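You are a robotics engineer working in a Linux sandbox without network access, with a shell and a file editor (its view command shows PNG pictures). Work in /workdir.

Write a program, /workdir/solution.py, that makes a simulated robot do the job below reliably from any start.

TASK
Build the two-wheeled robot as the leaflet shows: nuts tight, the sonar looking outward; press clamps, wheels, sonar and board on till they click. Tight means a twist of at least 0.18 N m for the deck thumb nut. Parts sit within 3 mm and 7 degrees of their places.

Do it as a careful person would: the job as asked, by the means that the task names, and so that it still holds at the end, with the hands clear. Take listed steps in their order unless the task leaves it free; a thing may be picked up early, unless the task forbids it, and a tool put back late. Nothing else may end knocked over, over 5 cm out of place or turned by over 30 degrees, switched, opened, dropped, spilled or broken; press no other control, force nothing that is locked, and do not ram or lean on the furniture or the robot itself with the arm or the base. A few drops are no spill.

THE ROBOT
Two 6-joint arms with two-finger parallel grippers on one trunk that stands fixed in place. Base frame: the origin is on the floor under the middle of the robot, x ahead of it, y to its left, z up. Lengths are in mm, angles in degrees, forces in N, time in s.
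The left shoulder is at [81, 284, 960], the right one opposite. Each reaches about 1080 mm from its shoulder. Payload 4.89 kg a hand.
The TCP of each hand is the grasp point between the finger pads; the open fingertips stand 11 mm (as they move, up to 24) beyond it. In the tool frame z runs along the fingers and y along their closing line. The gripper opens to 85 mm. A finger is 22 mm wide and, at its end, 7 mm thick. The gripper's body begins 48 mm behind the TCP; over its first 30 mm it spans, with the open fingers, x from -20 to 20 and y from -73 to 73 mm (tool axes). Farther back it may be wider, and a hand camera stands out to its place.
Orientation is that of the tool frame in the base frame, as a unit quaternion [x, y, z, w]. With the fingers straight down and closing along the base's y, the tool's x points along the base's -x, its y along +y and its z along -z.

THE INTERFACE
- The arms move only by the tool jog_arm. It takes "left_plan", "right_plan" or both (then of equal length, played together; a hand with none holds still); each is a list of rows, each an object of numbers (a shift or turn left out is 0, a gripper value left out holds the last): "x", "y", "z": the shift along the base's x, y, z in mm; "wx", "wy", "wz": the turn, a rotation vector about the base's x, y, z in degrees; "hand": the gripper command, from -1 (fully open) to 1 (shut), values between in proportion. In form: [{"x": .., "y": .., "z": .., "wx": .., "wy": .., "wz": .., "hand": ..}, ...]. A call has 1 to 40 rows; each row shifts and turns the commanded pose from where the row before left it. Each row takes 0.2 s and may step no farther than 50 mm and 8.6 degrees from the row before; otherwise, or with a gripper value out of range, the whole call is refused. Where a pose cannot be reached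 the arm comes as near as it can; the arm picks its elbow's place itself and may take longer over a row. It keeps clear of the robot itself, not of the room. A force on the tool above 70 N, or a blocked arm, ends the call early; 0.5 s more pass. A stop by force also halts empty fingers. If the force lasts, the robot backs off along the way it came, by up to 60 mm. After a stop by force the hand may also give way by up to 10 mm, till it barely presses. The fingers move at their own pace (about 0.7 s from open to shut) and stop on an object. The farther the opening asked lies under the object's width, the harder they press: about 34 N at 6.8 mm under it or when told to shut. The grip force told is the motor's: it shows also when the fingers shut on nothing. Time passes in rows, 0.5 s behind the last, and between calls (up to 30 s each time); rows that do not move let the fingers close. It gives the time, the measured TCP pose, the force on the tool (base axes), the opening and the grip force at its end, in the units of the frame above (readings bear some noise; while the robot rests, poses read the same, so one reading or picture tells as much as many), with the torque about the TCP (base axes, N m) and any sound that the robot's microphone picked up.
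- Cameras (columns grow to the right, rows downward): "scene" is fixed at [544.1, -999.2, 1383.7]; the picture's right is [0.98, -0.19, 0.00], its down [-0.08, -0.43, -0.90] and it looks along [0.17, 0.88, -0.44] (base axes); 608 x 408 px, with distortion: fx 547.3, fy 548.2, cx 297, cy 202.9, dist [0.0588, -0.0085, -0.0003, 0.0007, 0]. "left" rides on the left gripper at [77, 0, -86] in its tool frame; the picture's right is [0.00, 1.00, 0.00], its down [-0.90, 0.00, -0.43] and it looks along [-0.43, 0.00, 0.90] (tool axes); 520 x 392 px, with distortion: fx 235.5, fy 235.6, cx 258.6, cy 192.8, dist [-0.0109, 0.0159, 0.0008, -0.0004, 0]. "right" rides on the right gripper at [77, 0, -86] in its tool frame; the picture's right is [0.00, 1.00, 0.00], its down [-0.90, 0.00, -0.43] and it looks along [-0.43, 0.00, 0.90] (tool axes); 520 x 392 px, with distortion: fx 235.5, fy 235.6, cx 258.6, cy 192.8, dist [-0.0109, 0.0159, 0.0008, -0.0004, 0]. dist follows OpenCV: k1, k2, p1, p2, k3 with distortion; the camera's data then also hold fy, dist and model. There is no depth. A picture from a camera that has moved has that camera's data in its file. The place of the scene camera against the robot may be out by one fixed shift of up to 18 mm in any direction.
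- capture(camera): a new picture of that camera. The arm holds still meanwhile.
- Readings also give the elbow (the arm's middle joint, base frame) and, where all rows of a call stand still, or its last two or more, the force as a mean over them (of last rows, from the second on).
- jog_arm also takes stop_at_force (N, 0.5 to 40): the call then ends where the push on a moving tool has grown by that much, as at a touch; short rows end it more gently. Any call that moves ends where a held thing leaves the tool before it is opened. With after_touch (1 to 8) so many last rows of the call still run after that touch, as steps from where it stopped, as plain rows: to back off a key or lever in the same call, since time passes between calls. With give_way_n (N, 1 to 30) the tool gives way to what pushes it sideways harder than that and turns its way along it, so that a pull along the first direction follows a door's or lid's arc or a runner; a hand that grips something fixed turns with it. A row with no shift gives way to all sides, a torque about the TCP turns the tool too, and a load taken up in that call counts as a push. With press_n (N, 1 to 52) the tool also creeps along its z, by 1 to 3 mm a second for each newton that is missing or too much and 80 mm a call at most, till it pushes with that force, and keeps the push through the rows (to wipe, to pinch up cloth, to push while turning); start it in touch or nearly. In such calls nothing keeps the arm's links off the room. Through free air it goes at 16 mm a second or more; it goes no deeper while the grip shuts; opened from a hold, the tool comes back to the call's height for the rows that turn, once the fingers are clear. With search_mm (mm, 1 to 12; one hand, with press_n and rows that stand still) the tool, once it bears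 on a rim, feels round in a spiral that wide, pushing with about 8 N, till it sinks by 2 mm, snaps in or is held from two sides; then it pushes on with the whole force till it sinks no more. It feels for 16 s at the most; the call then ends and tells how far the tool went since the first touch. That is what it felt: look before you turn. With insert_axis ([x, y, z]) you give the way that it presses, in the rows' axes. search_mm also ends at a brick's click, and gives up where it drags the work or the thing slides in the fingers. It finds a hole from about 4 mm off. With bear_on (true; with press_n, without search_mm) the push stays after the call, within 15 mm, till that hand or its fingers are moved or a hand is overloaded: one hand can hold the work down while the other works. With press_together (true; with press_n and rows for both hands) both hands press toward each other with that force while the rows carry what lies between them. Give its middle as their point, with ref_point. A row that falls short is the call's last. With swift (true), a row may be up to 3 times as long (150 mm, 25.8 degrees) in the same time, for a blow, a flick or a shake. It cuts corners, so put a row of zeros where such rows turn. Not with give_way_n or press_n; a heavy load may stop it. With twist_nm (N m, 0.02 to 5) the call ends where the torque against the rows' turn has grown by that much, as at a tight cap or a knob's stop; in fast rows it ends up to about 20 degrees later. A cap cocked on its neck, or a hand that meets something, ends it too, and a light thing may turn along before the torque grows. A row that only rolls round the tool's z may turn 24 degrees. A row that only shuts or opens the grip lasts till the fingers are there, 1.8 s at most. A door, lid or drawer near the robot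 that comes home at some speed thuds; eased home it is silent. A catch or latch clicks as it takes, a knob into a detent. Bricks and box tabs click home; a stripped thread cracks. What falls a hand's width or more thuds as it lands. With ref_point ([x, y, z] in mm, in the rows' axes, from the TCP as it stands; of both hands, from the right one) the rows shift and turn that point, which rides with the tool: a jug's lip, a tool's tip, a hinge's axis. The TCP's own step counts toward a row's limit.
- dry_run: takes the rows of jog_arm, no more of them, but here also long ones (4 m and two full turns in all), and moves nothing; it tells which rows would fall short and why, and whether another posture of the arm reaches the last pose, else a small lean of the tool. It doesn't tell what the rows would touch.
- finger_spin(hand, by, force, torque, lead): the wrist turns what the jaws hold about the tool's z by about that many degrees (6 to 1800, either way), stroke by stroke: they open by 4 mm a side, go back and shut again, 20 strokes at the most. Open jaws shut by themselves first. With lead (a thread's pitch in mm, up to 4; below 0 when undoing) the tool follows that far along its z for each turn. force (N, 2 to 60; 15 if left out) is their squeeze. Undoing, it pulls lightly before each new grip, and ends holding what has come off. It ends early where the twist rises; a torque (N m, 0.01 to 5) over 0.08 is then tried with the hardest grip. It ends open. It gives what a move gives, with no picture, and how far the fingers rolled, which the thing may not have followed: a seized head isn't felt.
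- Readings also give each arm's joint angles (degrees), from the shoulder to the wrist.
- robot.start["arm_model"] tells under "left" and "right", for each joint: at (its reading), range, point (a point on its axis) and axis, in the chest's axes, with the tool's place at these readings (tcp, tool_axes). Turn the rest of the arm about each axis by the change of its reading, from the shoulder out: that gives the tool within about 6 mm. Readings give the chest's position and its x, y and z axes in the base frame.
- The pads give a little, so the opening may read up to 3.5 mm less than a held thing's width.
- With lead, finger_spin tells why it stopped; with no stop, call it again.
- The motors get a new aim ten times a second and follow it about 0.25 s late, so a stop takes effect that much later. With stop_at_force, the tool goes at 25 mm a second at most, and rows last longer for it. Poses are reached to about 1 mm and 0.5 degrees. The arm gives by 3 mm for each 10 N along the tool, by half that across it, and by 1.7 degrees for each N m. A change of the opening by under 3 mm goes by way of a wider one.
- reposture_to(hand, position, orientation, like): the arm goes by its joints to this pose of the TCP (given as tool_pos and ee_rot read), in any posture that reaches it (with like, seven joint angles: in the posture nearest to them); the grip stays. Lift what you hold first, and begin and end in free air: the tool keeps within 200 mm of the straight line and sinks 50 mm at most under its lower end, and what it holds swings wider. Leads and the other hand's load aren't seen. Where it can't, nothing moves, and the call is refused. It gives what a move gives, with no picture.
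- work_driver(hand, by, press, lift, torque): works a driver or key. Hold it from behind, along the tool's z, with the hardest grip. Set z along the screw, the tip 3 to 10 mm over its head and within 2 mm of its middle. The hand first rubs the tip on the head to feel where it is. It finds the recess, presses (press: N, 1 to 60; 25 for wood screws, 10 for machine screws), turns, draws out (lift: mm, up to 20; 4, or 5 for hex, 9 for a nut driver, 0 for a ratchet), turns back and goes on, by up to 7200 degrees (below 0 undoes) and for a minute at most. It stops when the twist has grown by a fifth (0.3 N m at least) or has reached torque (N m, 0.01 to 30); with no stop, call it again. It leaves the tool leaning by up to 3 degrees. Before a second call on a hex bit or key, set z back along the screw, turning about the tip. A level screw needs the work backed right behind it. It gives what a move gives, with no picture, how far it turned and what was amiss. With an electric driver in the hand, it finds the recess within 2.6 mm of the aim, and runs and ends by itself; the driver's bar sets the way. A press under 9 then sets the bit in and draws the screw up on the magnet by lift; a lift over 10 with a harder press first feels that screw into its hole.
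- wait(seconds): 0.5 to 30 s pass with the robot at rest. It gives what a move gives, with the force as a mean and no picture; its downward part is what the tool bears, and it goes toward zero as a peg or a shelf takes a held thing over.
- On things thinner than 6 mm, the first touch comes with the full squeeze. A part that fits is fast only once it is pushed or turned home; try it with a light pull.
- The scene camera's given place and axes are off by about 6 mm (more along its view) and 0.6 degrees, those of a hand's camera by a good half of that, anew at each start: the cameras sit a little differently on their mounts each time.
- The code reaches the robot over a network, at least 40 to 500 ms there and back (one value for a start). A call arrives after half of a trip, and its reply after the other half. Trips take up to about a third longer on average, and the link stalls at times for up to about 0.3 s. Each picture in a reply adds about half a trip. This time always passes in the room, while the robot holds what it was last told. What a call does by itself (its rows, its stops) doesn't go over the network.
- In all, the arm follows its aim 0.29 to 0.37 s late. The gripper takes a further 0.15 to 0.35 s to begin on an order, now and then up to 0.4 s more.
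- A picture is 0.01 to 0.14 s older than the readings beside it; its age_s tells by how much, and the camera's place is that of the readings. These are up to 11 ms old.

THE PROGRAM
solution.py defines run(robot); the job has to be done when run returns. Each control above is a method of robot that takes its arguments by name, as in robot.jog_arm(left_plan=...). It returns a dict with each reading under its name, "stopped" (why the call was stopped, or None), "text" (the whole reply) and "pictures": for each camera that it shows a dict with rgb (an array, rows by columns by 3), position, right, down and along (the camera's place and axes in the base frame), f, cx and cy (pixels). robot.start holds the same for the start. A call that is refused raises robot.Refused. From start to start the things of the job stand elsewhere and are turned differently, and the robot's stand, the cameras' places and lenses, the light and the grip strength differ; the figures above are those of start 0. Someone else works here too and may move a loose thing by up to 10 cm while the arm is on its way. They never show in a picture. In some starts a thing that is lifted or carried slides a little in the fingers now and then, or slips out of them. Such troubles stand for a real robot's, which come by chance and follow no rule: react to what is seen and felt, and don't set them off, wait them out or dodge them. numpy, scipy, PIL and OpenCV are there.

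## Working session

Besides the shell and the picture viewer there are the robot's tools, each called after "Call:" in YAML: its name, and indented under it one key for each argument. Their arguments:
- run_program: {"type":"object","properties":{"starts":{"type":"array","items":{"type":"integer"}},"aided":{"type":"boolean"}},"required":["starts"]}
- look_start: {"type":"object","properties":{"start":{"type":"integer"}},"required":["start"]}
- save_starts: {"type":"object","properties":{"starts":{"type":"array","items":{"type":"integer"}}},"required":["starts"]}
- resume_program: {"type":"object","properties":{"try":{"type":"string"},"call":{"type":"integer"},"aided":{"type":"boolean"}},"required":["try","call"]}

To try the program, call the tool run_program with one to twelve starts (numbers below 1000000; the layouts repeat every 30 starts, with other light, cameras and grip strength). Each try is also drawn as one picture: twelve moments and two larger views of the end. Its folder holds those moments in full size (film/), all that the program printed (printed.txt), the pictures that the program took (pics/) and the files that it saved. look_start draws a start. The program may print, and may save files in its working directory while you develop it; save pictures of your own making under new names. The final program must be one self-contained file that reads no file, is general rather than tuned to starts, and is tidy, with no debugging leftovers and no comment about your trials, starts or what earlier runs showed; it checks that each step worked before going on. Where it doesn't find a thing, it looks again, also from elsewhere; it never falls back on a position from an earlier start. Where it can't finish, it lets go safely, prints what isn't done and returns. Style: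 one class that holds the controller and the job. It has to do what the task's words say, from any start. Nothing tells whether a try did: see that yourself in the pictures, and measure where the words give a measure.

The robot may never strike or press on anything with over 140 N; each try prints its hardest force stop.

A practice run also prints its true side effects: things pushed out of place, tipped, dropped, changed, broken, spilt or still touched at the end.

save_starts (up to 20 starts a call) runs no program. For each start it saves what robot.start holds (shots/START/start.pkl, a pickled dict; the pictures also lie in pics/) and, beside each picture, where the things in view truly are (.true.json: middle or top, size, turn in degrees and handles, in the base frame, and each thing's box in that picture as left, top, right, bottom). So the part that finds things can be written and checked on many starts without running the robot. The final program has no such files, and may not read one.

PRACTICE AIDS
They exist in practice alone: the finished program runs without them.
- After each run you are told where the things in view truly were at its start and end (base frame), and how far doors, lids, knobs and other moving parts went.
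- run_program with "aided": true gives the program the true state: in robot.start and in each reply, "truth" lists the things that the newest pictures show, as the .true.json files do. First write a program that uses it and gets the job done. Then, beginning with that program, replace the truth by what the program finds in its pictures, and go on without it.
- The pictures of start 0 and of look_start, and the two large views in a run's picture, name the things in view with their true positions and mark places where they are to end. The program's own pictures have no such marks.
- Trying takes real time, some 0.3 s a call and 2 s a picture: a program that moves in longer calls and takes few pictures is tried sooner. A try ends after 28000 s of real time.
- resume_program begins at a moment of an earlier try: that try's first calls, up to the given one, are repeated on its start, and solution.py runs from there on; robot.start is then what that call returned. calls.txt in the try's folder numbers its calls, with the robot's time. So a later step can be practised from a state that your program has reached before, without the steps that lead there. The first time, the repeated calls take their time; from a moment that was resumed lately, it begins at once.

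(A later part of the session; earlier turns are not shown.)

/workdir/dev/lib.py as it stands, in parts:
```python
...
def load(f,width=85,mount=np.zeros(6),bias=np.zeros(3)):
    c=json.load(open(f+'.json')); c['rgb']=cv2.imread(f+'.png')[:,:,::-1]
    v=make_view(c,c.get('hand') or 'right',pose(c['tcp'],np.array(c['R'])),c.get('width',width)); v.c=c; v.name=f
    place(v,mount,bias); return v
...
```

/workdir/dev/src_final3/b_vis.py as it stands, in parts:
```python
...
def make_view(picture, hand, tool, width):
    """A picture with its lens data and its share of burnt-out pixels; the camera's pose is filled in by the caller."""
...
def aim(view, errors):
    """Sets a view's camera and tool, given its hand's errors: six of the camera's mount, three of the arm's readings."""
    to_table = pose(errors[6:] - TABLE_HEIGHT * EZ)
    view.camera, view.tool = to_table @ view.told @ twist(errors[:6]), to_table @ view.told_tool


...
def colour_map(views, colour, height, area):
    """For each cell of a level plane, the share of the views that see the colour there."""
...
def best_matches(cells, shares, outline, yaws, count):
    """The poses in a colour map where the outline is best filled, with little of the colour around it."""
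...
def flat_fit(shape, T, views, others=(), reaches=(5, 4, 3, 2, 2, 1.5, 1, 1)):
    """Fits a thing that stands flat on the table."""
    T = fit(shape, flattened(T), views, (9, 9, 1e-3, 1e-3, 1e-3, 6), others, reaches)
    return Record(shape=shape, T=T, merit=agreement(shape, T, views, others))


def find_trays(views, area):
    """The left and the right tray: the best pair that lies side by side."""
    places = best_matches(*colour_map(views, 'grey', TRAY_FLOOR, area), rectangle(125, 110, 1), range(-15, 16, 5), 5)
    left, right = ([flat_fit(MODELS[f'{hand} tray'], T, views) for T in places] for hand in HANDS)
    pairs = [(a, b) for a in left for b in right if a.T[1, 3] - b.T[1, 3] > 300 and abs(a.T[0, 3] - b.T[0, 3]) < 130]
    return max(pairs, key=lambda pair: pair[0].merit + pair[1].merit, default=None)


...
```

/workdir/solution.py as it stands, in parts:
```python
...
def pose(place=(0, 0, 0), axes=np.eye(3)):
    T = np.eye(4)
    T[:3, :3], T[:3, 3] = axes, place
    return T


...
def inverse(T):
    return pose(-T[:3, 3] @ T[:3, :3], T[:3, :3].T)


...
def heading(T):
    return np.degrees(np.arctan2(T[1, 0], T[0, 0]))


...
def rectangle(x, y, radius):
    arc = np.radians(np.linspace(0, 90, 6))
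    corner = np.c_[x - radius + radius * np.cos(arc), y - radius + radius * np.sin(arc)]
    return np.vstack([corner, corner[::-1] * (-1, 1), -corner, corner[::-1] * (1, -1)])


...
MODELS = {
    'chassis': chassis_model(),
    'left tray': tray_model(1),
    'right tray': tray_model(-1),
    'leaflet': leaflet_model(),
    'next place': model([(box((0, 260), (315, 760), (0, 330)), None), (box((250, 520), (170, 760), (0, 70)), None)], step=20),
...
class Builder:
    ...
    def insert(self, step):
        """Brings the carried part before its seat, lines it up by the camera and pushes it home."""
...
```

View /workdir/dev/f2016b.png

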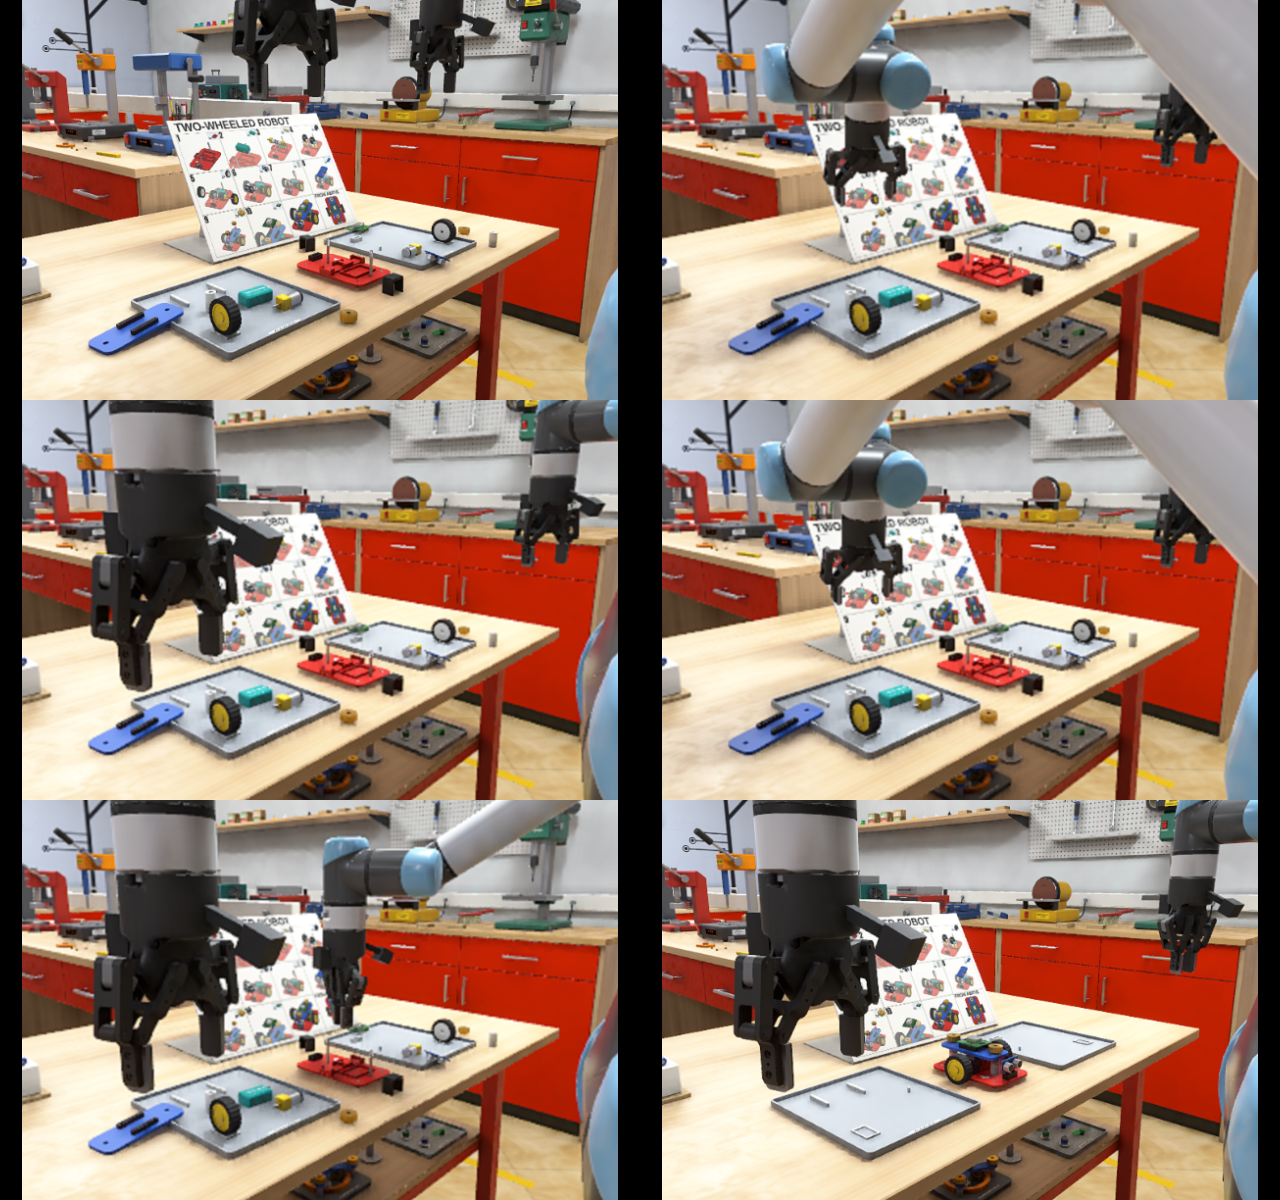

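View /workdir/runs/043_start2016/pics/000_scene.png

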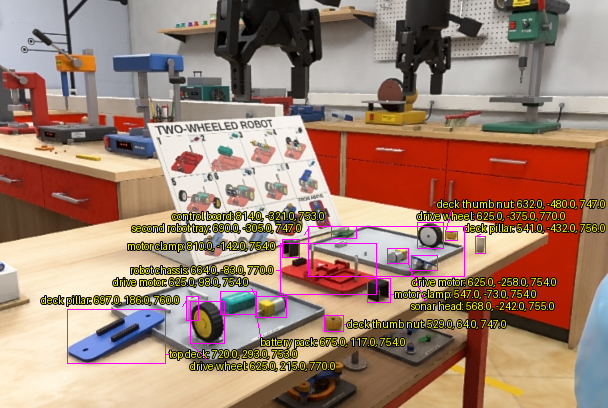

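```bash
cd /workdir; grep -n "^HANDS\|^SIDES\|^TABLE_HEIGHT" src/*; python - <<'E'
import json,glob,os
for f in sorted(glob.glob('runs/042_start2016/pics/*.json'))[:42]:
    d=json.load(open(f))
    print(os.path.basename(f), [round(v) for v in d.get('position',d.get('pos',[0,0,0]))], [round(v,2) for v in d.get('along',[0,0,0])])
print(d)
E
cat runs/043_start2016/pics/000_scene.json; ls runs/043_start2016/pics; grep -n "def find_leaflet" -A28 src/b_vis.py; grep -n "next place\|leaflet" src/a_geo.py
```

```text
src/a_geo.py:18:TABLE_HEIGHT = 740.0
src/a_geo.py:23:HANDS = ('left', 'right')
src/a_geo.py:24:SIDES = {'left': 1, 'right': -1}
000_left.json [453, 181, 1163] [0.43, 0.0, -0.9]
000_right.json [514, -256, 1159] [0.43, 0.0, -0.9]
000_scene.json [71, 631, 1071] [0.67, -0.72, -0.21]
004_left.json [495, 151, 1026] [0.41, -0.12, -0.9]
006_left.json [695, 145, 1027] [0.42, -0.09, -0.9]
012_right.json [695, -146, 1024] [0.42, 0.09, -0.9]
016_right.json [496, -150, 1025] [0.41, 0.12, -0.9]
024_left.json [491, 272, 975] [0.43, -0.01, -0.9]
026_left.json [583, 282, 949] [0.65, -0.05, -0.76]
030_left.json [686, 288, 907] [0.82, -0.07, -0.57]
035_left.json [742, 80, 949] [0.61, -0.21, -0.76]
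039_left.json [647, 61, 978] [0.4, -0.15, -0.9]
043_left.json [498, 67, 976] [0.39, -0.18, -0.9]
048_right.json [493, -208, 977] [0.42, 0.07, -0.9]
050_right.json [643, -205, 976] [0.42, 0.06, -0.91]
054_right.json [793, -203, 974] [0.43, 0.05, -0.9]
058_right.json [792, -415, 975] [0.42, -0.08, -0.9]
062_right.json [643, -413, 974] [0.42, -0.09, -0.9]
065_right.json [495, -407, 974] [0.41, -0.12, -0.9]
072_left.json [887, 465, 976] [0.1, 0.42, -0.9]
074_left.json [921, 451, 931] [0.53, 0.47, -0.7]
078_left.json [495, 113, 1026] [0.42, 0.1, -0.9]
082_left.json [697, 106, 1026] [0.41, 0.13, -0.9]
090_right.json [712, -181, 1026] [0.32, 0.29, -0.9]
094_right.json [518, -185, 1026] [0.3, 0.31, -0.9]
099_left.json [493, 272, 977] [0.43, -0.01, -0.9]
104_left.json [586, 282, 950] [0.64, -0.05, -0.76]
106_left.json [687, 289, 906] [0.82, -0.07, -0.57]
108_left.json [744, 82, 949] [0.61, -0.22, -0.76]
111_left.json [648, 61, 976] [0.41, -0.15, -0.9]
114_left.json [500, 67, 976] [0.39, -0.18, -0.9]
119_right.json [495, -207, 976] [0.43, 0.07, -0.9]
121_right.json [644, -206, 976] [0.42, 0.06, -0.9]
125_right.json [793, -204, 976] [0.42, 0.05, -0.91]
127_right.json [793, -416, 975] [0.42, -0.08, -0.9]
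129_right.json [646, -412, 975] [0.42, -0.1, -0.9]
134_right.json [497, -407, 976] [0.41, -0.12, -0.9]
137_right.json [634, -12, 942] [0.17, -0.4, -0.9]
139_right.json [514, -147, 866] [0.8, 0.33, -0.5]
141_right.json [680, -156, 940] [-0.09, 0.42, -0.9]
146_left.json [695, -15, 942] [-0.18, -0.39, -0.9]
151_left.json [530, 8, 866] [0.71, -0.49, -0.5]
{'position': [530.2, 8.5, 866.2], 'right': [0.5172, 0.8497, -0.1021], 'down': [0.4741, -0.1851, 0.8608], 'along': [0.7125, -0.4937, -0.4986], 'f': 235.5, 'cx': 258.6, 'cy': 192.8, 'fy': 235.6, 'dist': [-0.0109, 0.0159, 0.0008, -0.0004, 0], 'model': 'radial', 'age_s': 0.046}
{"position": [71.3, 631.0, 1071.2], "right": [-0.7316, -0.6817, 0.0], "down": [-0.14, 0.1502, -0.9787], "along": [0.6672, -0.716, -0.2053], "f": 547.3, "cx": 297.0, "cy": 202.9, "fy": 548.2, "dist": [0.0588, -0.0085, -0.0003, 0.0007, 0], "model": "radial", "age_s": 0.013}000_left.json
000_left.png
000_right.json
000_right.png
000_scene.json
000_scene.png
365:def find_leaflet(views, middle):
366-    """The leaflet, which stands behind the middle of the trays."""
367-    cells, shares = colour_map(views, 'paper', 2, ((middle[0] + 126, middle[0] + 340), both(420, middle[1])))
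368-    shares[0] = 0
369-    places = best_matches(cells, shares, box((0, 60), both(215), [0])[:, :2], range(-12, 13, 3), 3)
370-    fits = [flat_fit(MODELS['leaflet'], T @ shift(x, y), views) for T in places for x in (-10, 4) for y in (-10, 10)]
371-    return max(fits, key=merit_of, default=None)
1:"""Builds the two-wheeled robot of the leaflet.
212:def leaflet_model():
222:    'leaflet': leaflet_model(),
223:    'next place': model([(box((0, 260), (315, 760), (0, 330)), None), (box((250, 520), (170, 760), (0, 70)), None)], step=20),
```

```bash
cd /workdir; ls dev | tr '\n' ' '; sed -n 1,75p src/b_vis.py; sed -n 285,371p src/b_vis.py; nproc
```

```text
base.py cal009.pkl crops.py det0.py det1.py det2.py det3.py det4.py dims.py drops.py ed.py evalset.py f2016.png f2016b.png geo.py held.py holdtest.py hook.py lay.py lib.py mc.py meas.pkl measure.py mk.sh mkset.py mont.py nuttest.py ov.py parts.py pr.sh replay.py set sharp.py src_final1 src_final2 src_final3 state.py sum.py survey_script.py t1.py tab.py tr.sh vis0.py x1.py x10.py x11.py x12.py x13.py x14.py x2.py x3.py x4.py x5.py x6.py x7.py x8.py x9.py xl.py 

# ---------------------------------------------------------------- pictures

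def make_view(picture, hand, tool, width):
    """A picture with its lens data and its share of burnt-out pixels; the camera's pose is filled in by the caller."""
    rgb = np.asarray(picture['rgb'], np.uint8)
    lab = cv2.GaussianBlur(cv2.cvtColor(rgb / np.float32(255), cv2.COLOR_RGB2Lab), (0, 0), 0.6)
    left, _, right = np.linalg.svd(np.c_[picture['right'], picture['down'], picture['along']])
    lens = np.array([[picture['f'], 0, picture['cx']], [0, picture.get('fy', picture['f']), picture['cy']], [0, 0, 1]])
    return Record(hand=hand, rgb=rgb, lab=lab, lens=lens, distortion=np.array(picture.get('dist', np.zeros(5)), float),
                  told=pose(picture['position'], left @ right), told_tool=tool, fingers=hand_model(round(width), False),
                  glare=(rgb.min(2) > 245).mean(), other_hand=[], camera=None, tool=None, masks=None)


def project(view, points):
    q = (points - view.camera[:3, 3]) @ view.camera[:3, :3]
    x, y = np.clip(q[:, :2] / np.maximum(q[:, 2:], 1), -2, 2).T
    k1, k2, p1, p2, _ = view.distortion
    r = x * x + y * y
    gain = 1 + k1 * r + k2 * r * r
    bent = np.c_[x * gain + 2 * p1 * x * y + p2 * (r + 2 * x * x), y * gain + p1 * (r + 2 * y * y) + 2 * p2 * x * y]
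    return bent * view.lens.diagonal()[:2] + view.lens[:2, 2]


def in_sight(view, points, blockers=()):
    """Which points lie in the picture and are hidden neither by the hands nor by a blocker."""
    pixels, eye = project(view, points), view.camera[:3, 3]
    seen = ((pixels > 3) & (pixels < np.array(view.lab.shape[1::-1]) - 4)).all(1)
    way = points - eye
    for blocker in [body(view.fingers, view.tool), *view.other_hand, *blockers]:
        to = middle_of(blocker) - eye
        along = np.clip(way @ to / (way * way).sum(1), 0, 1)
        near = seen & (np.linalg.norm(along[:, None] * way - to, axis=1) < blocker.shape.radius)
        if near.any():
            back = inverse(blocker.T)
            seen[near] = ~hides(blocker.shape, moved(back, points[near]), moved(back, eye))
    return seen


def visible_edges(view, shape, T, blockers):
    """The model's edge points that show in the picture, and which of them lie on an outline."""
    sight = moved(inverse(T), view.camera[:3, 3]) - shape.points
    left, right = (sight * shape.left).sum(1) > 0, (sight * shape.right).sum(1) > 0
    which = np.flatnonzero((left != right) | (shape.sharp & left & right))
    which = which[in_sight(view, moved(T, shape.points[which]), [body(shape, T), *blockers])]
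    return which, (left != right)[which]


def match_edges(view, shape, T, which, reach):
    """Seeks the picture's edge across each model edge, within about the reach (pixels).

    Gives the points, the pixels per mm of their motion across the edge, the offsets found and the edges' strengths.
    """
    points = moved(T, shape.points[which])
    pixels = project(view, points)
    slopes = np.stack([project(view, points + 0.1 * axis) - pixels for axis in (EX, EY, EZ)], 2) / 0.1
    along = unit(np.einsum('nij,nj->ni', slopes, shape.tangents[which] @ T[:3, :3].T))
    across = along[:, ::-1] * (1, -1)
    offsets = np.arange(-np.ceil(2.5 * reach + 1), np.ceil(2.5 * reach + 1) + 0.1, 0.5)
    line = pixels[:, None] + offsets[:, None] * across[:, None]
    profile = sum(cv2.remap(view.lab, (line + k * along[:, None]).astype(np.float32), None, cv2.INTER_CUBIC,
                            borderMode=cv2.BORDER_REPLICATE) for k in (-1, 0, 1)) / 3
    change = np.linalg.norm(profile[:, 2:] - profile[:, :-2], axis=2)
    before, peak, after = change[:, :-2], change[:, 1:-1], change[:, 2:]
    merit = peak * (peak > before) * (peak >= after) * np.exp(-0.5 * (offsets[2:-2] / reach) ** 2)
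    best = np.arange(len(which)), merit.argmax(1)
    bend = np.minimum(before[best] - 2 * peak[best] + after[best], -1e-6)
    found = offsets[2:-2][best[1]] + np.clip(0.25 * (before[best] - after[best]) / bend, -0.5, 0.5)
    return points, np.einsum('ni,nij->nj', across, slopes), found, peak[best] * (merit[best] > 0)


def motion_rows(points, slopes, frame):
    """Pixels of edge motion for each mm and degree that the points shift and turn in a frame."""
    return np.c_[slopes @ frame[:3, :3], np.radians(np.cross(points - frame[:3, 3], slopes)) @ frame[:3, :3]]
def candidates(kind, mark, height, views, area, others):
    """Fits of a kind of thing where one of its marks shows, the likeliest places first, each with its best views."""
    shape, rest, top = kind.shape, shift(z=height) @ mark.rest, mark.spots + height * EZ
    period = 360 // sum((rest @ like @ inverse(rest))[2, 2] > 0.99 for like in kind.likes)
    cells, shares = free_map(views, mark.colour, np.median(top[:, 2]), area, others)
    for place in best_matches(cells, shares, top[:, :2] - top[:, :2].mean(0), range(0, min(period, 180), 15), 7):
        near = best_views(views, moved(place, top.mean(0) * EZ), others, 4)
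        starts = [place @ turn(EZ, yaw) @ shift(*-top[:, :2].mean(0)) @ rest for yaw in range(0, period, 180 if shape.radius > 50 else 30)]
        rough = [fit(shape, T, near[:3], (5, 5, 3, 3, 3, 12), others, (4, 3, 2)) for T in starts]
        rough.sort(key=lambda T: -agreement(shape, T, near, others))
        yield max((close_fit(shape, T, near, others) for T in rough[:2]), key=merit_of), near


def search(kind, views, area, others, heights=(2,)):
    """The fit of a kind of thing within an area that the views bear out best, or None."""
    def rated(found):
        return Record(T=found.T, merit=credit(kind, found, others))

    doubtful = []
    for height, mark in itertools.product(heights, kind.marks):
        for found, near in candidates(kind, mark, height, views, area, others):
            if rated(found).merit > CONVINCING:
                return rated(found)
            doubtful.append((found, near))
    doubtful.sort(key=lambda pair: -pair[0].merit - rated(pair[0]).merit)
    fits = [polish(kind.shape, found, near, others) for found, near in doubtful[:3]] + [found for found, _ in doubtful]
    return max((found for found in map(rated, fits) if found.merit > kind.believable), key=merit_of, default=None)


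def levelled(kind, found, views, others):
    """The fit laid flat in its nearest rest, if the views bear that out as well."""
    up = max(((rest @ like)[2, :3] for rest in kind.rests for like in kind.likes), key=lambda up: up @ found.T[2, :3])
    middle = pose(moved(found.T, kind.shape.middle))
    T = middle @ swing(found.T[:3, :3] @ up, EZ) @ inverse(middle) @ found.T
    T = fit(kind.shape, T, views, (2, 2, 2, 1e-3, 1e-3, 4), others, (1.5, 1, 1))
    flat = Record(T=T, merit=agreement(kind.shape, T, views, others))
    return flat if flat.merit > found.merit - 0.025 else found


def yellow_side_found(shape, T, views, others):
    """Of a wheel's pose and its reverse, which have the same edges, the one whose colours show."""
    return max((T @ half for half in HALF), key=lambda T: np.mean([0, *itertools.chain(*(colour_hits(shape, T, view, others) for view in views))]))


def right_way_up(part, views, others):
    """A part's pose. A clamp has much the same outline any way up, so it is turned if that fits the views clearly better."""
    if part.kind.name != 'clamp':
        return part.T
    ways = [about @ tipped for about in turns(EY, 4) for tipped in (np.eye(4), turn(EX, 90), turn(EZ, 90))]
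    fits = [close_fit(part.shape, part.T @ way, views, others) for way in ways]
    best = max(fits, key=merit_of)
    return best.T if best.merit > max(BELIEVABLE, fits[0].merit + 0.025) else part.T


def slid_fit(part, pads, views, others):
    """The pose of a held part, which may have slid or turned between the pads."""
    def merit(T):
        edges = [edge_agreement(part.shape, T, view, others)[0] + 0.05 for view in views]
        return np.sqrt(np.prod(edges)) - 0.005 * np.linalg.norm(rotation_vector(inverse(part.T) @ T))

    slides = [shift(x, 0, z) @ turn(EY, angle) for x in (-3, 0, 3) for z in (-4, 0, 5) for angle in (-12, 0, 12)]
    fits = [fit(part.shape, pads @ slide @ inverse(pads) @ part.T, views, (2, 0.3, 3, 1, 6, 1), others, axes=pads[:3, :3]) for slide in slides]
    best = max(fits, key=merit)
    return best if merit(best) > merit(part.T) + 0.08 else part.T


def flat_fit(shape, T, views, others=(), reaches=(5, 4, 3, 2, 2, 1.5, 1, 1)):
    """Fits a thing that stands flat on the table."""
    T = fit(shape, flattened(T), views, (9, 9, 1e-3, 1e-3, 1e-3, 6), others, reaches)
    return Record(shape=shape, T=T, merit=agreement(shape, T, views, others))


def find_trays(views, area):
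    """The left and the right tray: the best pair that lies side by side."""
    places = best_matches(*colour_map(views, 'grey', TRAY_FLOOR, area), rectangle(125, 110, 1), range(-15, 16, 5), 5)
    left, right = ([flat_fit(MODELS[f'{hand} tray'], T, views) for T in places] for hand in HANDS)
    pairs = [(a, b) for a in left for b in right if a.T[1, 3] - b.T[1, 3] > 300 and abs(a.T[0, 3] - b.T[0, 3]) < 130]
    return max(pairs, key=lambda pair: pair[0].merit + pair[1].merit, default=None)


def find_leaflet(views, middle):
    """The leaflet, which stands behind the middle of the trays."""
    cells, shares = colour_map(views, 'paper', 2, ((middle[0] + 126, middle[0] + 340), both(420, middle[1])))
    shares[0] = 0
    places = best_matches(cells, shares, box((0, 60), both(215), [0])[:, :2], range(-12, 13, 3), 3)
    fits = [flat_fit(MODELS['leaflet'], T @ shift(x, y), views) for T in places for x in (-10, 4) for y in (-10, 10)]
    return max(fits, key=merit_of, default=None)
2
```

```bash
cd /workdir; sed -n 195,232p src/a_geo.py; python -c "
from PIL import Image
fs=['004_left','006_left','024_left','026_left','030_left','035_left','072_left','074_left','000_left']
ims=[Image.open('runs/042_start2016/pics/'+f+'.png') for f in fs]
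w,h=ims[0].size
o=Image.new('RGB',(3*w,3*h))
for i,m in enumerate(ims):o.paste(m,((i%3)*w,(i//3)*h))
o.save('dev/f2016c.png')"
```

```text
    mouth = rectangle(3.5, 10.5, 0.1)[::6] + (68.2, 0)
    return model(solids, [(ring(arrow, 12), EZ), (ring(mouth, 22), EZ)], 2.5)


def tray_model(side):
    """The left (1) or the right (-1) tray with its holders."""
    solids = [(box(both(125), both(110), (0, TRAY_FLOOR)), 'grey'), (prism(circle(2.8, 0, -70 * side), 4, 14), None),
              (box(both(18, -65), both(11, 70 * side), (4, 9)), None)]
    for s in (-1, 1):
        solids += [(box((122 * s, 125 * s), both(110), (4, 14)), 'grey'), (box(both(125), (107 * s, 110 * s), (4, 14)), 'grey')]
    if side > 0:
        solids += [(box((48, 98), both(3, y), (4, 13)), None) for y in (55, -15)]
    else:
        solids.append((box(both(6.5, 75), both(14, 55), (4, 14)), None))
    return model(solids, step=4)


def leaflet_model():
    """The origin is the middle of the sheet's lower edge; x points to the back."""
    return model([(prism(np.array([[0, 0], [265, 153], [0, 200]]), -210, 210, 1), 'paper')], step=8)


STUDS = (36.0, -64.0)
MODELS = {
    'chassis': chassis_model(),
    'left tray': tray_model(1),
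    'right tray': tray_model(-1),
    'leaflet': leaflet_model(),
    'next place': model([(box((0, 260), (315, 760), (0, 330)), None), (box((250, 520), (170, 760), (0, 70)), None)], step=20),
    'work zone': model([(box(both(95), both(62), (2, 70)), None), (box(both(55), both(98), (2, 70)), None)], step=10),
    'holder room': model([(box((-70, 30), both(35), (60, 250)), None)], step=20),
    'battery': model([(bevelled_box(both(14.95), both(24.95), both(10), 3), 'teal')]),
    'motor': model([(bevelled_box(both(9.9), (-2.1, 14), both(9.9), 1.1), 'yellow'), (prism(circle(9.9), -23.1, -1.5, 1), None),
                    (prism(circle(9.9), -26.9, -23.1, 1), 'black'), (prism(circle(3.3), 14, 18.2, 1), None),
                    (np.vstack([prism(circle(2.1), 18.2, 27.9, 1), ring(circle(0.9), 29.2, 1)]), None)]),
    'clamp': model([(bevelled_box(both(14.1), both(11), (11.2, 14.2), 0.7), 'black')]
                   + [(bevelled_box((10.9 * s, 14.1 * s), both(11), both(14.2), 0.7), 'black') for s in (-1, 1)]),
    'wheel': model([(prism(circle(25.8), -8, 8, 1), 'black'), (prism(circle(19), 7, 8.1, 1), 'yellow'),
```

View /workdir/dev/f2016c.png

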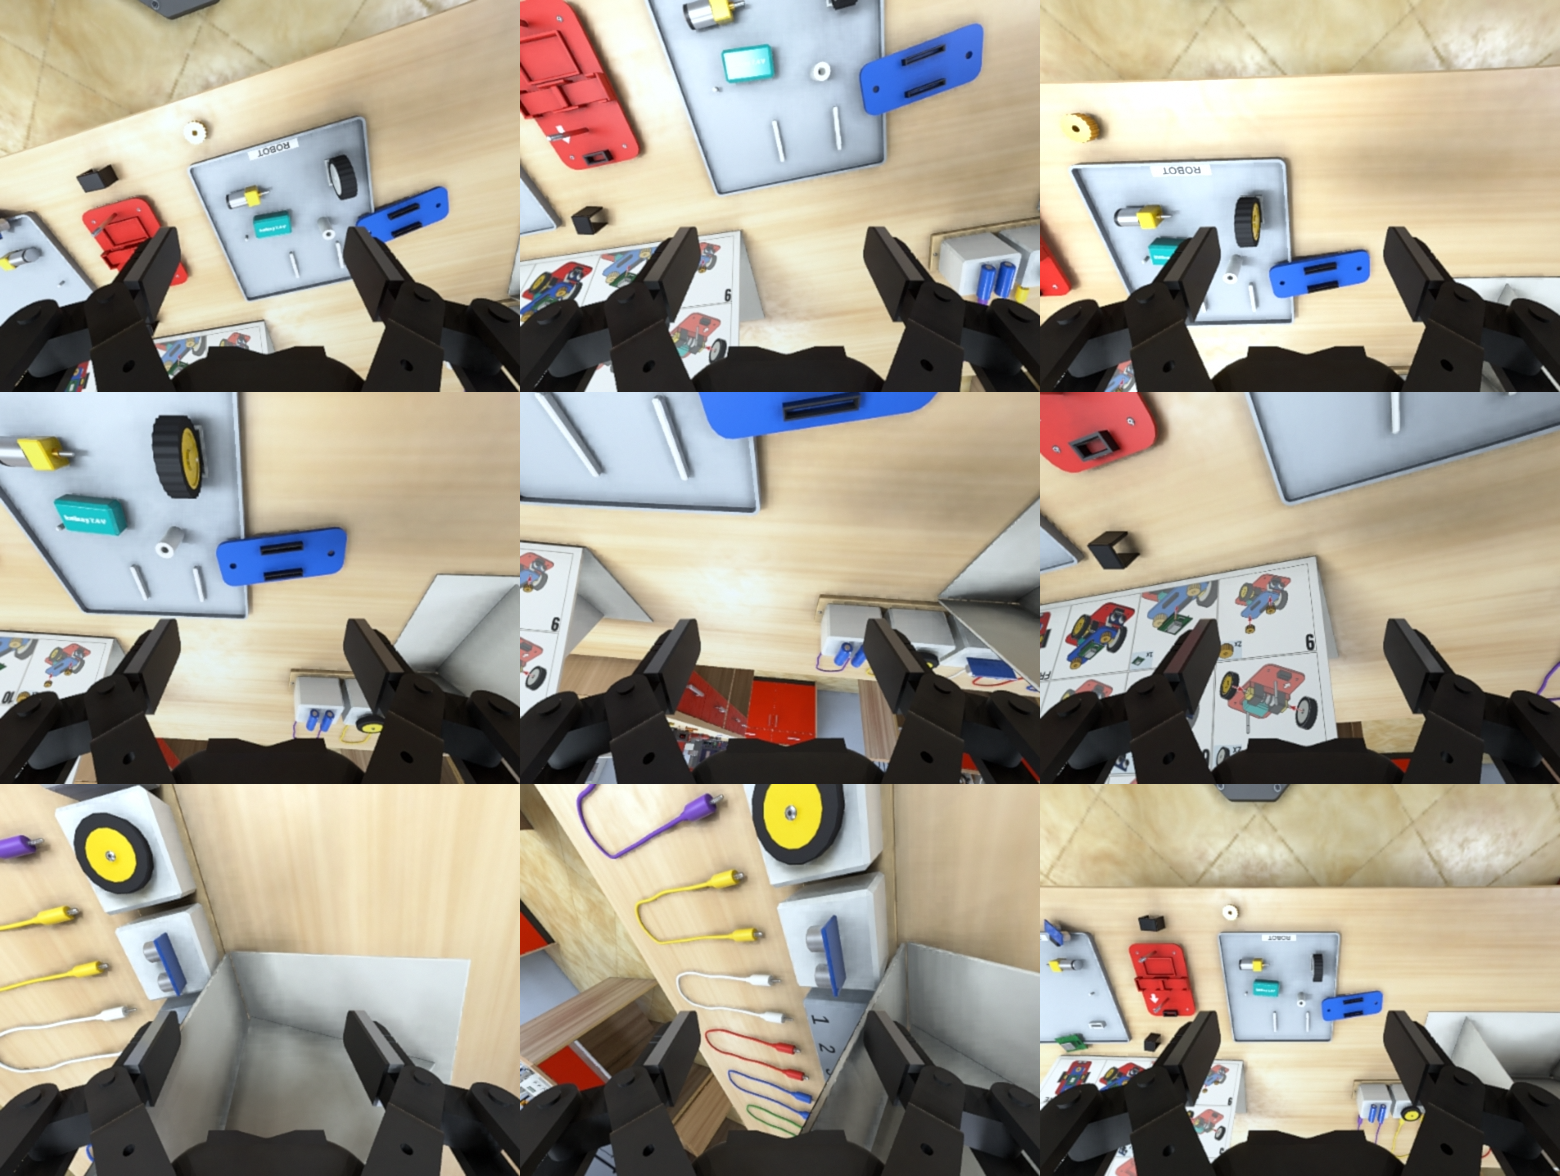

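```bash
cd /workdir; grep -n "^def aim" -A12 src/b_vis.py; grep -n "^def colour_map" -A22 src/b_vis.py;  grep -n "^def best_matches" -A22 src/b_vis.py; cat > dev/tray.py <<'E'
import sys,json,glob,os,time
sys.path.insert(0,'/workdir')
import numpy as np
from PIL import Image
import importlib.util
def load_mod(p):
    s=importlib.util.spec_from_file_location('m',p); m=importlib.util.module_from_spec(s); s.loader.exec_module(m); return m
def views_of(S,run,n):
    out=[]
    fs=[f for f in sorted(glob.glob(run+'/pics/*.json')) if not os.path.basename(f).startswith('000') and 'true' not in f][:n]
    for f in fs:
        d=json.load(open(f)); d['rgb']=np.array(Image.open(f[:-5]+'.png').convert('RGB'))
        hand='left' if 'left' in os.path.basename(f) else 'right'
        l,_,r=np.linalg.svd(np.c_[d['right'],d['down'],d['along']]); C=S.pose(d['position'],l@r)
        l,_,r=np.linalg.svd(np.c_[[0,1,0],[-.9,0,-.43],[-.43,0,.9]]); M=S.pose([77,0,-86],l@r)
        v=S.make_view(d,hand,C@S.inverse(M),85); S.aim(v,np.zeros(9)); out.append(v)
    return out
if __name__=='__main__':
    S=load_mod('/workdir/solution.py')
    V=views_of(S,sys.argv[1],16)
    for vs in (V[:4],V):
        t=time.time()
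        area=((400, 1100), (-640, 600))
        places=S.best_matches(*S.colour_map(vs,'grey',S.TRAY_FLOOR,area),S.rectangle(125,110,1),range(-15,16,5),5)
        for T in places:
            print(T[:2,3].round(), [(f.T[:2,3].round(),round(f.merit,2)) for f in (S.flat_fit(S.MODELS[h+' tray'],T,vs) for h in S.HANDS)])
        tr=S.find_trays(vs,area)
        print(len(vs),[(f.T[:2,3].round(),round(f.merit,2)) for f in tr],time.time()-t)
E
python dev/tray.py runs/042_start2016
```

```text
103:def aim(view, errors):
104-    """Sets a view's camera and tool, given its hand's errors: six of the camera's mount, three of the arm's readings."""
105-    to_table = pose(errors[6:] - TABLE_HEIGHT * EZ)
106-    view.camera, view.tool = to_table @ view.told @ twist(errors[:6]), to_table @ view.told_tool
107-
108-
109-def view_from(view, tool):
110-    """The view, without its picture, that the same camera would have with the tool at another pose."""
111-    return Record(**{**vars(view), 'tool': tool, 'camera': tool @ inverse(view.tool) @ view.camera})
112-
113-
114-def calibrate(views, errors, things):
115-    """Finds both hands' errors (2 x 9) from pictures of things that stand flat on the table, and corrects the things' poses."""
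170:def colour_map(views, colour, height, area):
171-    """For each cell of a level plane, the share of the views that see the colour there."""
172-    x, y = np.meshgrid(np.arange(*area[0], CELL), np.arange(*area[1], CELL), indexing='ij')
173-    cells = np.stack([x, y, np.full(x.shape, height)], 2)
174-    votes, voters = 0, 0
175-    for view in views:
176-        pixels = project(view, cells.reshape(-1, 3)).reshape(*x.shape, 2).astype(np.float32)
177-        masks = colour_masks(view)
178-        voters = voters + cv2.remap(np.float32(masks['free']), pixels, None, cv2.INTER_LINEAR)
179-        votes = votes + cv2.remap(np.float32(masks['free'] & masks[colour]), pixels, None, cv2.INTER_LINEAR)
180-    return cells, (votes / np.maximum(voters, min(len(views), 2))).astype(np.float32)
181-
182-
183-def best_matches(cells, shares, outline, yaws, count):
184-    """The poses in a colour map where the outline is best filled, with little of the colour around it."""
185-    half = int(np.linalg.norm(outline, axis=1).max() / CELL) + 7
186-    replies = []
187-    for yaw in yaws:
188-        inside = np.zeros((2 * half + 1,) * 2, np.uint8)
189-        corners = (outline @ turn(EZ, yaw)[:2, :2].T)[:, ::-1] / CELL + half
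190-        cv2.fillConvexPoly(inside, cv2.convexHull((corners * 16).astype(np.int32)), 1, shift=4)
191-        around = cv2.dilate(inside, np.ones((11, 11), np.uint8)) - inside
192-        replies.append(cv2.filter2D(shares, -1, inside / inside.sum() - 0.6 * around / around.sum(), borderType=cv2.BORDER_REPLICATE))
183:def best_matches(cells, shares, outline, yaws, count):
184-    """The poses in a colour map where the outline is best filled, with little of the colour around it."""
185-    half = int(np.linalg.norm(outline, axis=1).max() / CELL) + 7
186-    replies = []
187-    for yaw in yaws:
188-        inside = np.zeros((2 * half + 1,) * 2, np.uint8)
189-        corners = (outline @ turn(EZ, yaw)[:2, :2].T)[:, ::-1] / CELL + half
190-        cv2.fillConvexPoly(inside, cv2.convexHull((corners * 16).astype(np.int32)), 1, shift=4)
191-        around = cv2.dilate(inside, np.ones((11, 11), np.uint8)) - inside
192-        replies.append(cv2.filter2D(shares, -1, inside / inside.sum() - 0.6 * around / around.sum(), borderType=cv2.BORDER_REPLICATE))
193-    best, which, found = np.max(replies, 0), np.argmax(replies, 0), []
194-    while len(found) < count and best.max() > 0.15:
195-        i, j = np.unravel_index(best.argmax(), best.shape)
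196-        found.append(shift(*cells[i, j, :2]) @ turn(EZ, yaws[which[i, j]]))
197-        cv2.circle(best, (int(j), int(i)), half - 3, 0, -1)
198-    return found
199-
200-
201-def edge_agreement(shape, T, view, blockers):
202-    """From 0 to 1: how well the model's edges show in a view; and how many of its edge points are in sight."""
203-    which, outline = visible_edges(view, shape, T, blockers)
204-    if len(which) < 5:
205-        return 0, 0
[690. 142.] [(array([689., 146.]), np.float64(0.47)), (array([689., 146.]), np.float64(0.41))]
[ 690. -306.] [(array([ 690., -308.]), np.float64(0.37)), (array([ 687., -308.]), np.float64(0.45))]
[976. -52.] [(array([989., -60.]), np.float64(0.4)), (array([992., -64.]), np.float64(0.5))]
[542.  50.] [(array([542.,  59.]), np.float64(0.11)), (array([542.,  60.]), np.float64(0.11))]
[ 864. -328.] [(array([ 869., -332.]), np.float64(0.17)), (array([ 869., -328.]), np.float64(0.17))]
4 [(array([689., 146.]), np.float64(0.47)), (array([ 687., -308.]), np.float64(0.45))] 1.9567821025848389
[ 688. -306.] [(array([ 690., -307.]), np.float64(0.35)), (array([ 689., -307.]), np.float64(0.39))]
[688. 144.] [(array([689., 146.]), np.float64(0.41)), (array([689., 147.]), np.float64(0.39))]
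[986. -60.] [(array([992., -66.]), np.float64(0.4)), (array([992., -66.]), np.float64(0.41))]
[1098. -194.] [(array([1101., -193.]), np.float64(0.18)), (array([1101., -192.]), np.float64(0.19))]
[1068.  440.] [(array([1057.,  446.]), np.float64(0.43)), (array([1057.,  446.]), np.float64(0.4))]
16 [(array([1057.,  446.]), np.float64(0.43)), (array([992., -66.]), np.float64(0.41))] 5.181726694107056
```

```bash
cd /workdir; cat > dev/tray_all.py <<'E'
import os
os.environ['OMP_NUM_THREADS']='1'; os.environ['OPENBLAS_NUM_THREADS']='1'
import sys,glob,pickle
sys.path.insert(0,'/workdir/dev')
import numpy as np, cv2
cv2.setNumThreads(1)
from tray import *
from multiprocessing import Pool
S=load_mod('/workdir/solution.py')
def one(run):
    try:
        V=views_of(S,run,16); out=[]
        for vs in (V[:4],V):
            area=((400, 1100), (-640, 600))
            cells,shares=S.colour_map(vs,'grey',S.TRAY_FLOOR,area)
            places=S.best_matches(cells,shares,S.rectangle(125,110,1),range(-15,16,5),5)
            rows=[]
            for T in places:
                fs=[S.flat_fit(S.MODELS[h+' tray'],T,vs) for h in S.HANDS]
                rows.append([(f.T[0,3],f.T[1,3],S.heading(f.T),f.merit) for f in fs])
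            out.append(np.array(rows))
        return run,out
    except Exception as e:
        return run,repr(e)
runs=[r for r in sorted(glob.glob('runs/03[78]_*')+glob.glob('runs/04[12]_*')) if len(glob.glob(r+'/pics/*.json'))>30]
with Pool(2) as p: res=p.map(one,runs,1)
pickle.dump(res,open('dev/tray_all.pkl','wb'))
for run,out in res:
    print(run)
    if isinstance(out,str): print(out); continue
    for rows in out: print('   ',' | '.join('%4.0f %4.0f %3.0f %.2f/%.2f'%(*r[0],r[1][3]) for r in rows))
E
time python dev/tray_all.py
```

```text
runs/037_start2000
     789  195  -0 0.49/0.45 |  794 -259   0 0.42/0.47 | 1083    3   5 0.56/0.56 |  622 -260   0 0.18/0.18 |  706   45   4 0.13/0.12
     795 -258   1 0.41/0.47 |  789  193   0 0.43/0.41 | 1083    4   5 0.36/0.37 | 1098 -200   5 0.37/0.37 | 1106  493   5 0.22/0.23
runs/037_start2003
     833 -204  -0 0.46/0.51 |  841  246  -0 0.48/0.46 | 1104   86 -18 0.21/0.22 |  980  -98   6 0.14/0.13
     836 -201  -0 0.41/0.46 |  840  247  -0 0.44/0.42 | 1090  147  -0 0.21/0.21 | 1090  -88  -3 0.19/0.19 |  954  607   3 0.07/0.07
runs/037_start2007
     741 -249   0 0.45/0.50 |  753  214   1 0.44/0.44 | 1044   59   4 0.41/0.41 | 1052 -111   2 0.32/0.30 |  929  195 -12 0.15/0.14
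     739 -249   0 0.40/0.45 |  752  214   1 0.47/0.46 | 1041   59   4 0.33/0.34 | 1054 -111   5 0.31/0.31 | 1112  504   6 0.36/0.31
runs/037_start2011
     690  145  -0 0.52/0.49 |  690 -305   0 0.44/0.49 |  957    7   3 0.36/0.35 |  863 -298   5 0.16/0.15 | 1092  -96  14 0.28/0.25
     690 -305   0 0.43/0.47 |  690  144  -0 0.46/0.44 |  960    9   1 0.35/0.36 | 1097 -154  -2 0.18/0.17 | 1066  445   3 0.42/0.40
runs/037_start2014
     639  141  -1 0.43/0.41 |  635 -305  -0 0.47/0.55 |  953  -67   0 0.38/0.38 |  941 -244 -10 0.24/0.23 |  802 -358 -19 0.17/0.16
     639 -302  -0 0.37/0.43 |  640  140  -0 0.41/0.39 |  953  -67   1 0.37/0.38 | 1097 -171  21 0.20/0.20 | 1017  444   4 0.38/0.36
runs/037_start2018
     657 -157  -0 0.45/0.52 |  656  325   2 0.46/0.46 |  982  -67  -5 0.24/0.26 |  908  191  16 0.26/0.25 |  830 -151   5 0.20/0.21
     657 -159   0 0.41/0.48 |  656  326   2 0.45/0.45 |  932  159   1 0.33/0.35 |  976  -65  -2 0.22/0.22 | 1095   57   0 0.23/0.23
runs/037_start2022
     790 -205   0 0.39/0.45 |  789  245  -0 0.47/0.46 | 1104   47  -4 0.43/0.43 |  961 -196   5 0.18/0.19 |  614 -210   5 0.14/0.14
     790 -204  -0 0.40/0.46 |  791  245  -0 0.43/0.43 | 1109   81  -5 0.36/0.37 | 1095  -85  -5 0.33/0.33 | 1099  265   9 0.12/0.13
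runs/037_start2026
     743 -153  -0 0.42/0.52 |  754  297   1 0.52/0.49 | 1026  -30   0 0.53/0.53 |  629  -17 -16 0.09/0.09 | 1020  140  -7 0.27/0.21
     754  298   1 0.46/0.44 |  742 -153  -0 0.45/0.53 | 1025  183  -2 0.29/0.30 | 1027  -31   0 0.42/0.43 |  579  298  -1 0.17/0.18
runs/038_start2010
     793 -173  -1 0.48/0.55 |  787  297  -1 0.49/0.48 | 1094  108   4 0.49/0.48 |  943  -86  16 0.12/0.11 |  612  300  -2 0.17/0.17
     787  295  -0 0.44/0.43 |  795 -170  -1 0.43/0.51 | 1087  160   4 0.35/0.36 | 1106 -102   5 0.29/0.29 |  969  289  -3 0.18/0.17
runs/038_start2011
     690  145  -0 0.52/0.49 |  690 -305   0 0.44/0.49 |  958    7   2 0.35/0.36 |  864 -297   4 0.17/0.16 | 1094  -96  14 0.28/0.26
     690 -305   0 0.44/0.49 |  691  144  -0 0.46/0.44 |  960   10   1 0.35/0.35 | 1096 -154  -3 0.18/0.17 | 1066  445   3 0.41/0.39
runs/038_start2013
     787 -155   0 0.51/0.59 |  789  298  -0 0.46/0.45 | 1081   39  -1 0.48/0.50 |  960 -114  -6 0.15/0.15 |  614  301  -1 0.17/0.17
     787  298  -0 0.42/0.42 |  787 -155   0 0.49/0.57 | 1088  158  -3 0.32/0.33 | 1075 -111  -3 0.26/0.24 |  967  294  -2 0.18/0.17
runs/038_start2015
     839  244  -0 0.49/0.47 |  840 -203   1 0.44/0.49 | 1099   62 -13 0.23/0.25
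     839  241  -0 0.48/0.45 |  841 -202  -0 0.45/0.51 | 1089   83  -1 0.22/0.22 | 1024 -177  14 0.15/0.14 | 1011  242   1 0.19/0.18
runs/038_start2019
     738  145   0 0.45/0.44 |  739 -311   0 0.44/0.49 | 1046  -36  -3 0.38/0.36 |  908 -372 -14 0.16/0.20 |  564 -293 -14 0.16/0.15
     737 -309  -1 0.37/0.45 |  743  148  -0 0.45/0.43 | 1048  -23  -3 0.27/0.27 | 1037 -197  -3 0.34/0.35 | 1112  451   5 0.42/0.35
runs/038_start2024
     791 -206   0 0.39/0.46 |  790  244   0 0.47/0.45 | 1114   62 -12 0.35/0.35 | 1077 -109 -12 0.42/0.39 |  960  204 -18 0.19/0.17
     792 -206   0 0.40/0.45 |  792  243   0 0.50/0.48 | 1113   92  -2 0.22/0.23 | 1078 -125 -12 0.28/0.28 | 1087  542   7 0.17/0.17
runs/038_start2025
     791  140  -0 0.48/0.44 |  806 -310  -1 0.41/0.46 | 1078   75   2 0.37/0.38 | 1012  -86  15 0.17/0.17
     808 -309  -0 0.40/0.44 |  791  140  -0 0.46/0.43 | 1088   76   2 0.33/0.33 | 1089 -132   2 0.28/0.28 | 1109  436   8 0.22/0.22
runs/038_start2029
     843 -204  -0 0.41/0.43 |  838  246  -0 0.49/0.47 |  734 -332  -9 0.09/0.08 |  717  -91 -11 0.09/0.09 | 1103   79 -28 0.18/0.18
     842 -205  -0 0.40/0.46 |  838  246  -0 0.45/0.44 | 1084  106  -4 0.14/0.14 |  984  607 -16 0.10/0.12 | 1024 -175  16 0.14/0.13
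runs/041_start2001
     787 -254   0 0.44/0.52 |  785  191   4 0.34/0.33 | 1093   71  -3 0.49/0.48 | 1086  -99  -2 0.48/0.49
     787 -256   0 0.50/0.58 |  788  198  -0 0.44/0.43 | 1091   74  -2 0.37/0.37 | 1082 -195  -2 0.32/0.32 | 1103  495   6 0.21/0.21
runs/041_start2004
     791 -201  -0 0.40/0.45 |  793  247  -0 0.52/0.51 |  683 -337 -16 0.13/0.14 | 1089   68   7 0.44/0.43 |  871 -347 -13 0.07/0.07
     792 -204   0 0.40/0.46 |  792  247  -0 0.49/0.47 | 1085   99   7 0.35/0.36 | 1103  -72   5 0.32/0.32 |  950 -363  -7 0.06/0.05
runs/041_start2006
     741 -250  -0 0.45/0.51 |  750  238   1 0.45/0.44 | 1034   28  -0 0.44/0.44 |  664   82  -0 0.14/0.15 | 1044 -139   1 0.40/0.43
     743 -253  -0 0.43/0.49 |  750  241   1 0.47/0.47 | 1036   31   1 0.31/0.32 | 1045 -138   1 0.35/0.36 |  850  607   4 0.13/0.14
runs/041_start2009
     692  191  -0 0.49/0.47 |  697 -258  -0 0.49/0.57 |  980   48   1 0.42/0.42 |  983 -120   2 0.42/0.41 |  869  181  -7 0.20/0.19
     697 -258  -0 0.46/0.52 |  692  192  -0 0.45/0.43 |  980   49   1 0.37/0.38 | 1098  -98  10 0.19/0.18 |  984 -215   1 0.29/0.28
runs/041_start2012
     619 -217  -2 0.37/0.44 |  640  244  -0 0.54/0.51 |  930  104   2 0.37/0.38 | 1003  -61 -15 0.28/0.28 |  812  239  -3 0.17/0.19
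     624 -218  -2 0.36/0.40 |  640  244  -0 0.53/0.50 |  931  101   2 0.35/0.36 | 1006  -58 -10 0.22/0.23 |  886 -181  -3 0.09/0.18
runs/041_start2017
     683 -206   2 0.41/0.46 |  689  259  -3 0.56/0.51 |  996  -44  -4 0.43/0.42 |  993  126 -18 0.18/0.20 |  738 -371 -16 0.11/0.13
     683 -202   1 0.43/0.48 |  689  260  -3 0.44/0.42 | 1000  103   2 0.27/0.27 | 1073  -54   3 0.23/0.22 |  981 -195  -7 0.19/0.20
runs/041_start2021
     758 -185   1 0.44/0.52 |  727  242   0 0.55/0.46 | 1048   60   1 0.42/0.44 |  930 -177   4 0.24/0.24 |  585 -190   3 0.18/0.19
     758 -184   1 0.46/0.53 |  728  243   0 0.48/0.45 | 1047  116   1 0.34/0.35 | 1049  -59   0 0.36/0.35 | 1108  485 -15 0.13/0.14
runs/041_start2027
     697  114   4 0.55/0.46 |  688 -356  12 0.44/0.51 |  986  -40  -1 0.51/0.51 |  867 -351  -9 0.18/0.18 |  591 -216  18 0.11/0.11
     698  111   4 0.48/0.45 |  690 -354  12 0.44/0.51 |  985  -34  -1 0.39/0.40 | 1089 -221  -2 0.23/0.22 |  671 -601   1 0.08/0.09
runs/042_start2002
     845  196  -0 0.45/0.42 |  762 -253   0 0.26/0.28 |  904 -346  -6 0.13/0.13 |  745 -422  -8 0.15/0.17 | 1062   15  15 0.25/0.27
     845  196  -0 0.40/0.38 |  843 -254   0 0.37/0.42 | 1099   30 -18 0.17/0.18 |  984 -502   1 0.07/0.07 |  810 -504  -0 0.05/0.06
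runs/042_start2005
     790  197  -0 0.51/0.46 |  792 -262   1 0.46/0.52 | 1077   77   3 0.54/0.53 | 1086  -96   2 0.42/0.47 |  901   63  -9 0.14/0.14
     794 -261   1 0.43/0.49 |  790  197  -0 0.50/0.48 | 1076   78   3 0.34/0.35 | 1093 -188   3 0.25/0.25 | 1099  492  10 0.20/0.21
runs/042_start2008
     694  140   0 0.53/0.51 |  688 -307  12 0.45/0.52 | 1010   26  -4 0.51/0.51 |  997 -144  -4 0.47/0.45 |  866 -274   9 0.15/0.16
     688 -306  11 0.38/0.44 |  694  139   0 0.48/0.46 | 1009   26  -4 0.40/0.40 |  994 -175  -4 0.38/0.38 | 1062  449   5 0.44/0.42
runs/042_start2016
     689  146  -0 0.47/0.41 |  690 -308  -0 0.37/0.45 |  989  -60  -0 0.40/0.50 |  542   59  11 0.11/0.11 |  869 -332 -15 0.17/0.17
     690 -307  -0 0.35/0.39 |  689  146  -0 0.41/0.39 |  992  -66  -3 0.40/0.41 | 1101 -193  16 0.18/0.19 | 1057  446   4 0.43/0.40
runs/042_start2020
     846 -200  -1 0.51/0.57 |  838  241  -0 0.54/0.50 |  741   87  15 0.09/0.10 |  724  -89 -16 0.11/0.12 | 1100   62 -13 0.19/0.22
     846 -199  -1 0.47/0.53 |  838  241  -0 0.49/0.48 | 1103   75 -14 0.18/0.19 | 1023 -192   5 0.17/0.16 |  956  603   4 0.10/0.10
runs/042_start2023
     794   94  -1 0.45/0.42 |  791 -362  -0 0.45/0.51 | 1095  -56  -6 0.36/0.40 |  968   66 -16 0.19/0.18 |  981 -369  -5 0.19/0.23
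     791 -358  -0 0.46/0.52 |  793   93  -1 0.45/0.42 | 1097  -32  -4 0.33/0.33 | 1086 -243  -4 0.35/0.36 | 1107  388   5 0.19/0.21
runs/042_start2028
     763 -302   1 0.43/0.47 |  742  143  -0 0.43/0.41 | 1045    5  -3 0.41/0.42 |  633 -202 -14 0.10/0.10 |  574   78  15 0.07/0.07
     764 -302   1 0.45/0.51 |  741  143  -0 0.39/0.38 | 1045   23   0 0.32/0.33 | 1055 -188   2 0.32/0.32 | 1109  443   4 0.40/0.39
real	1m6.414s
user	2m4.800s
sys	0m1.301s
```

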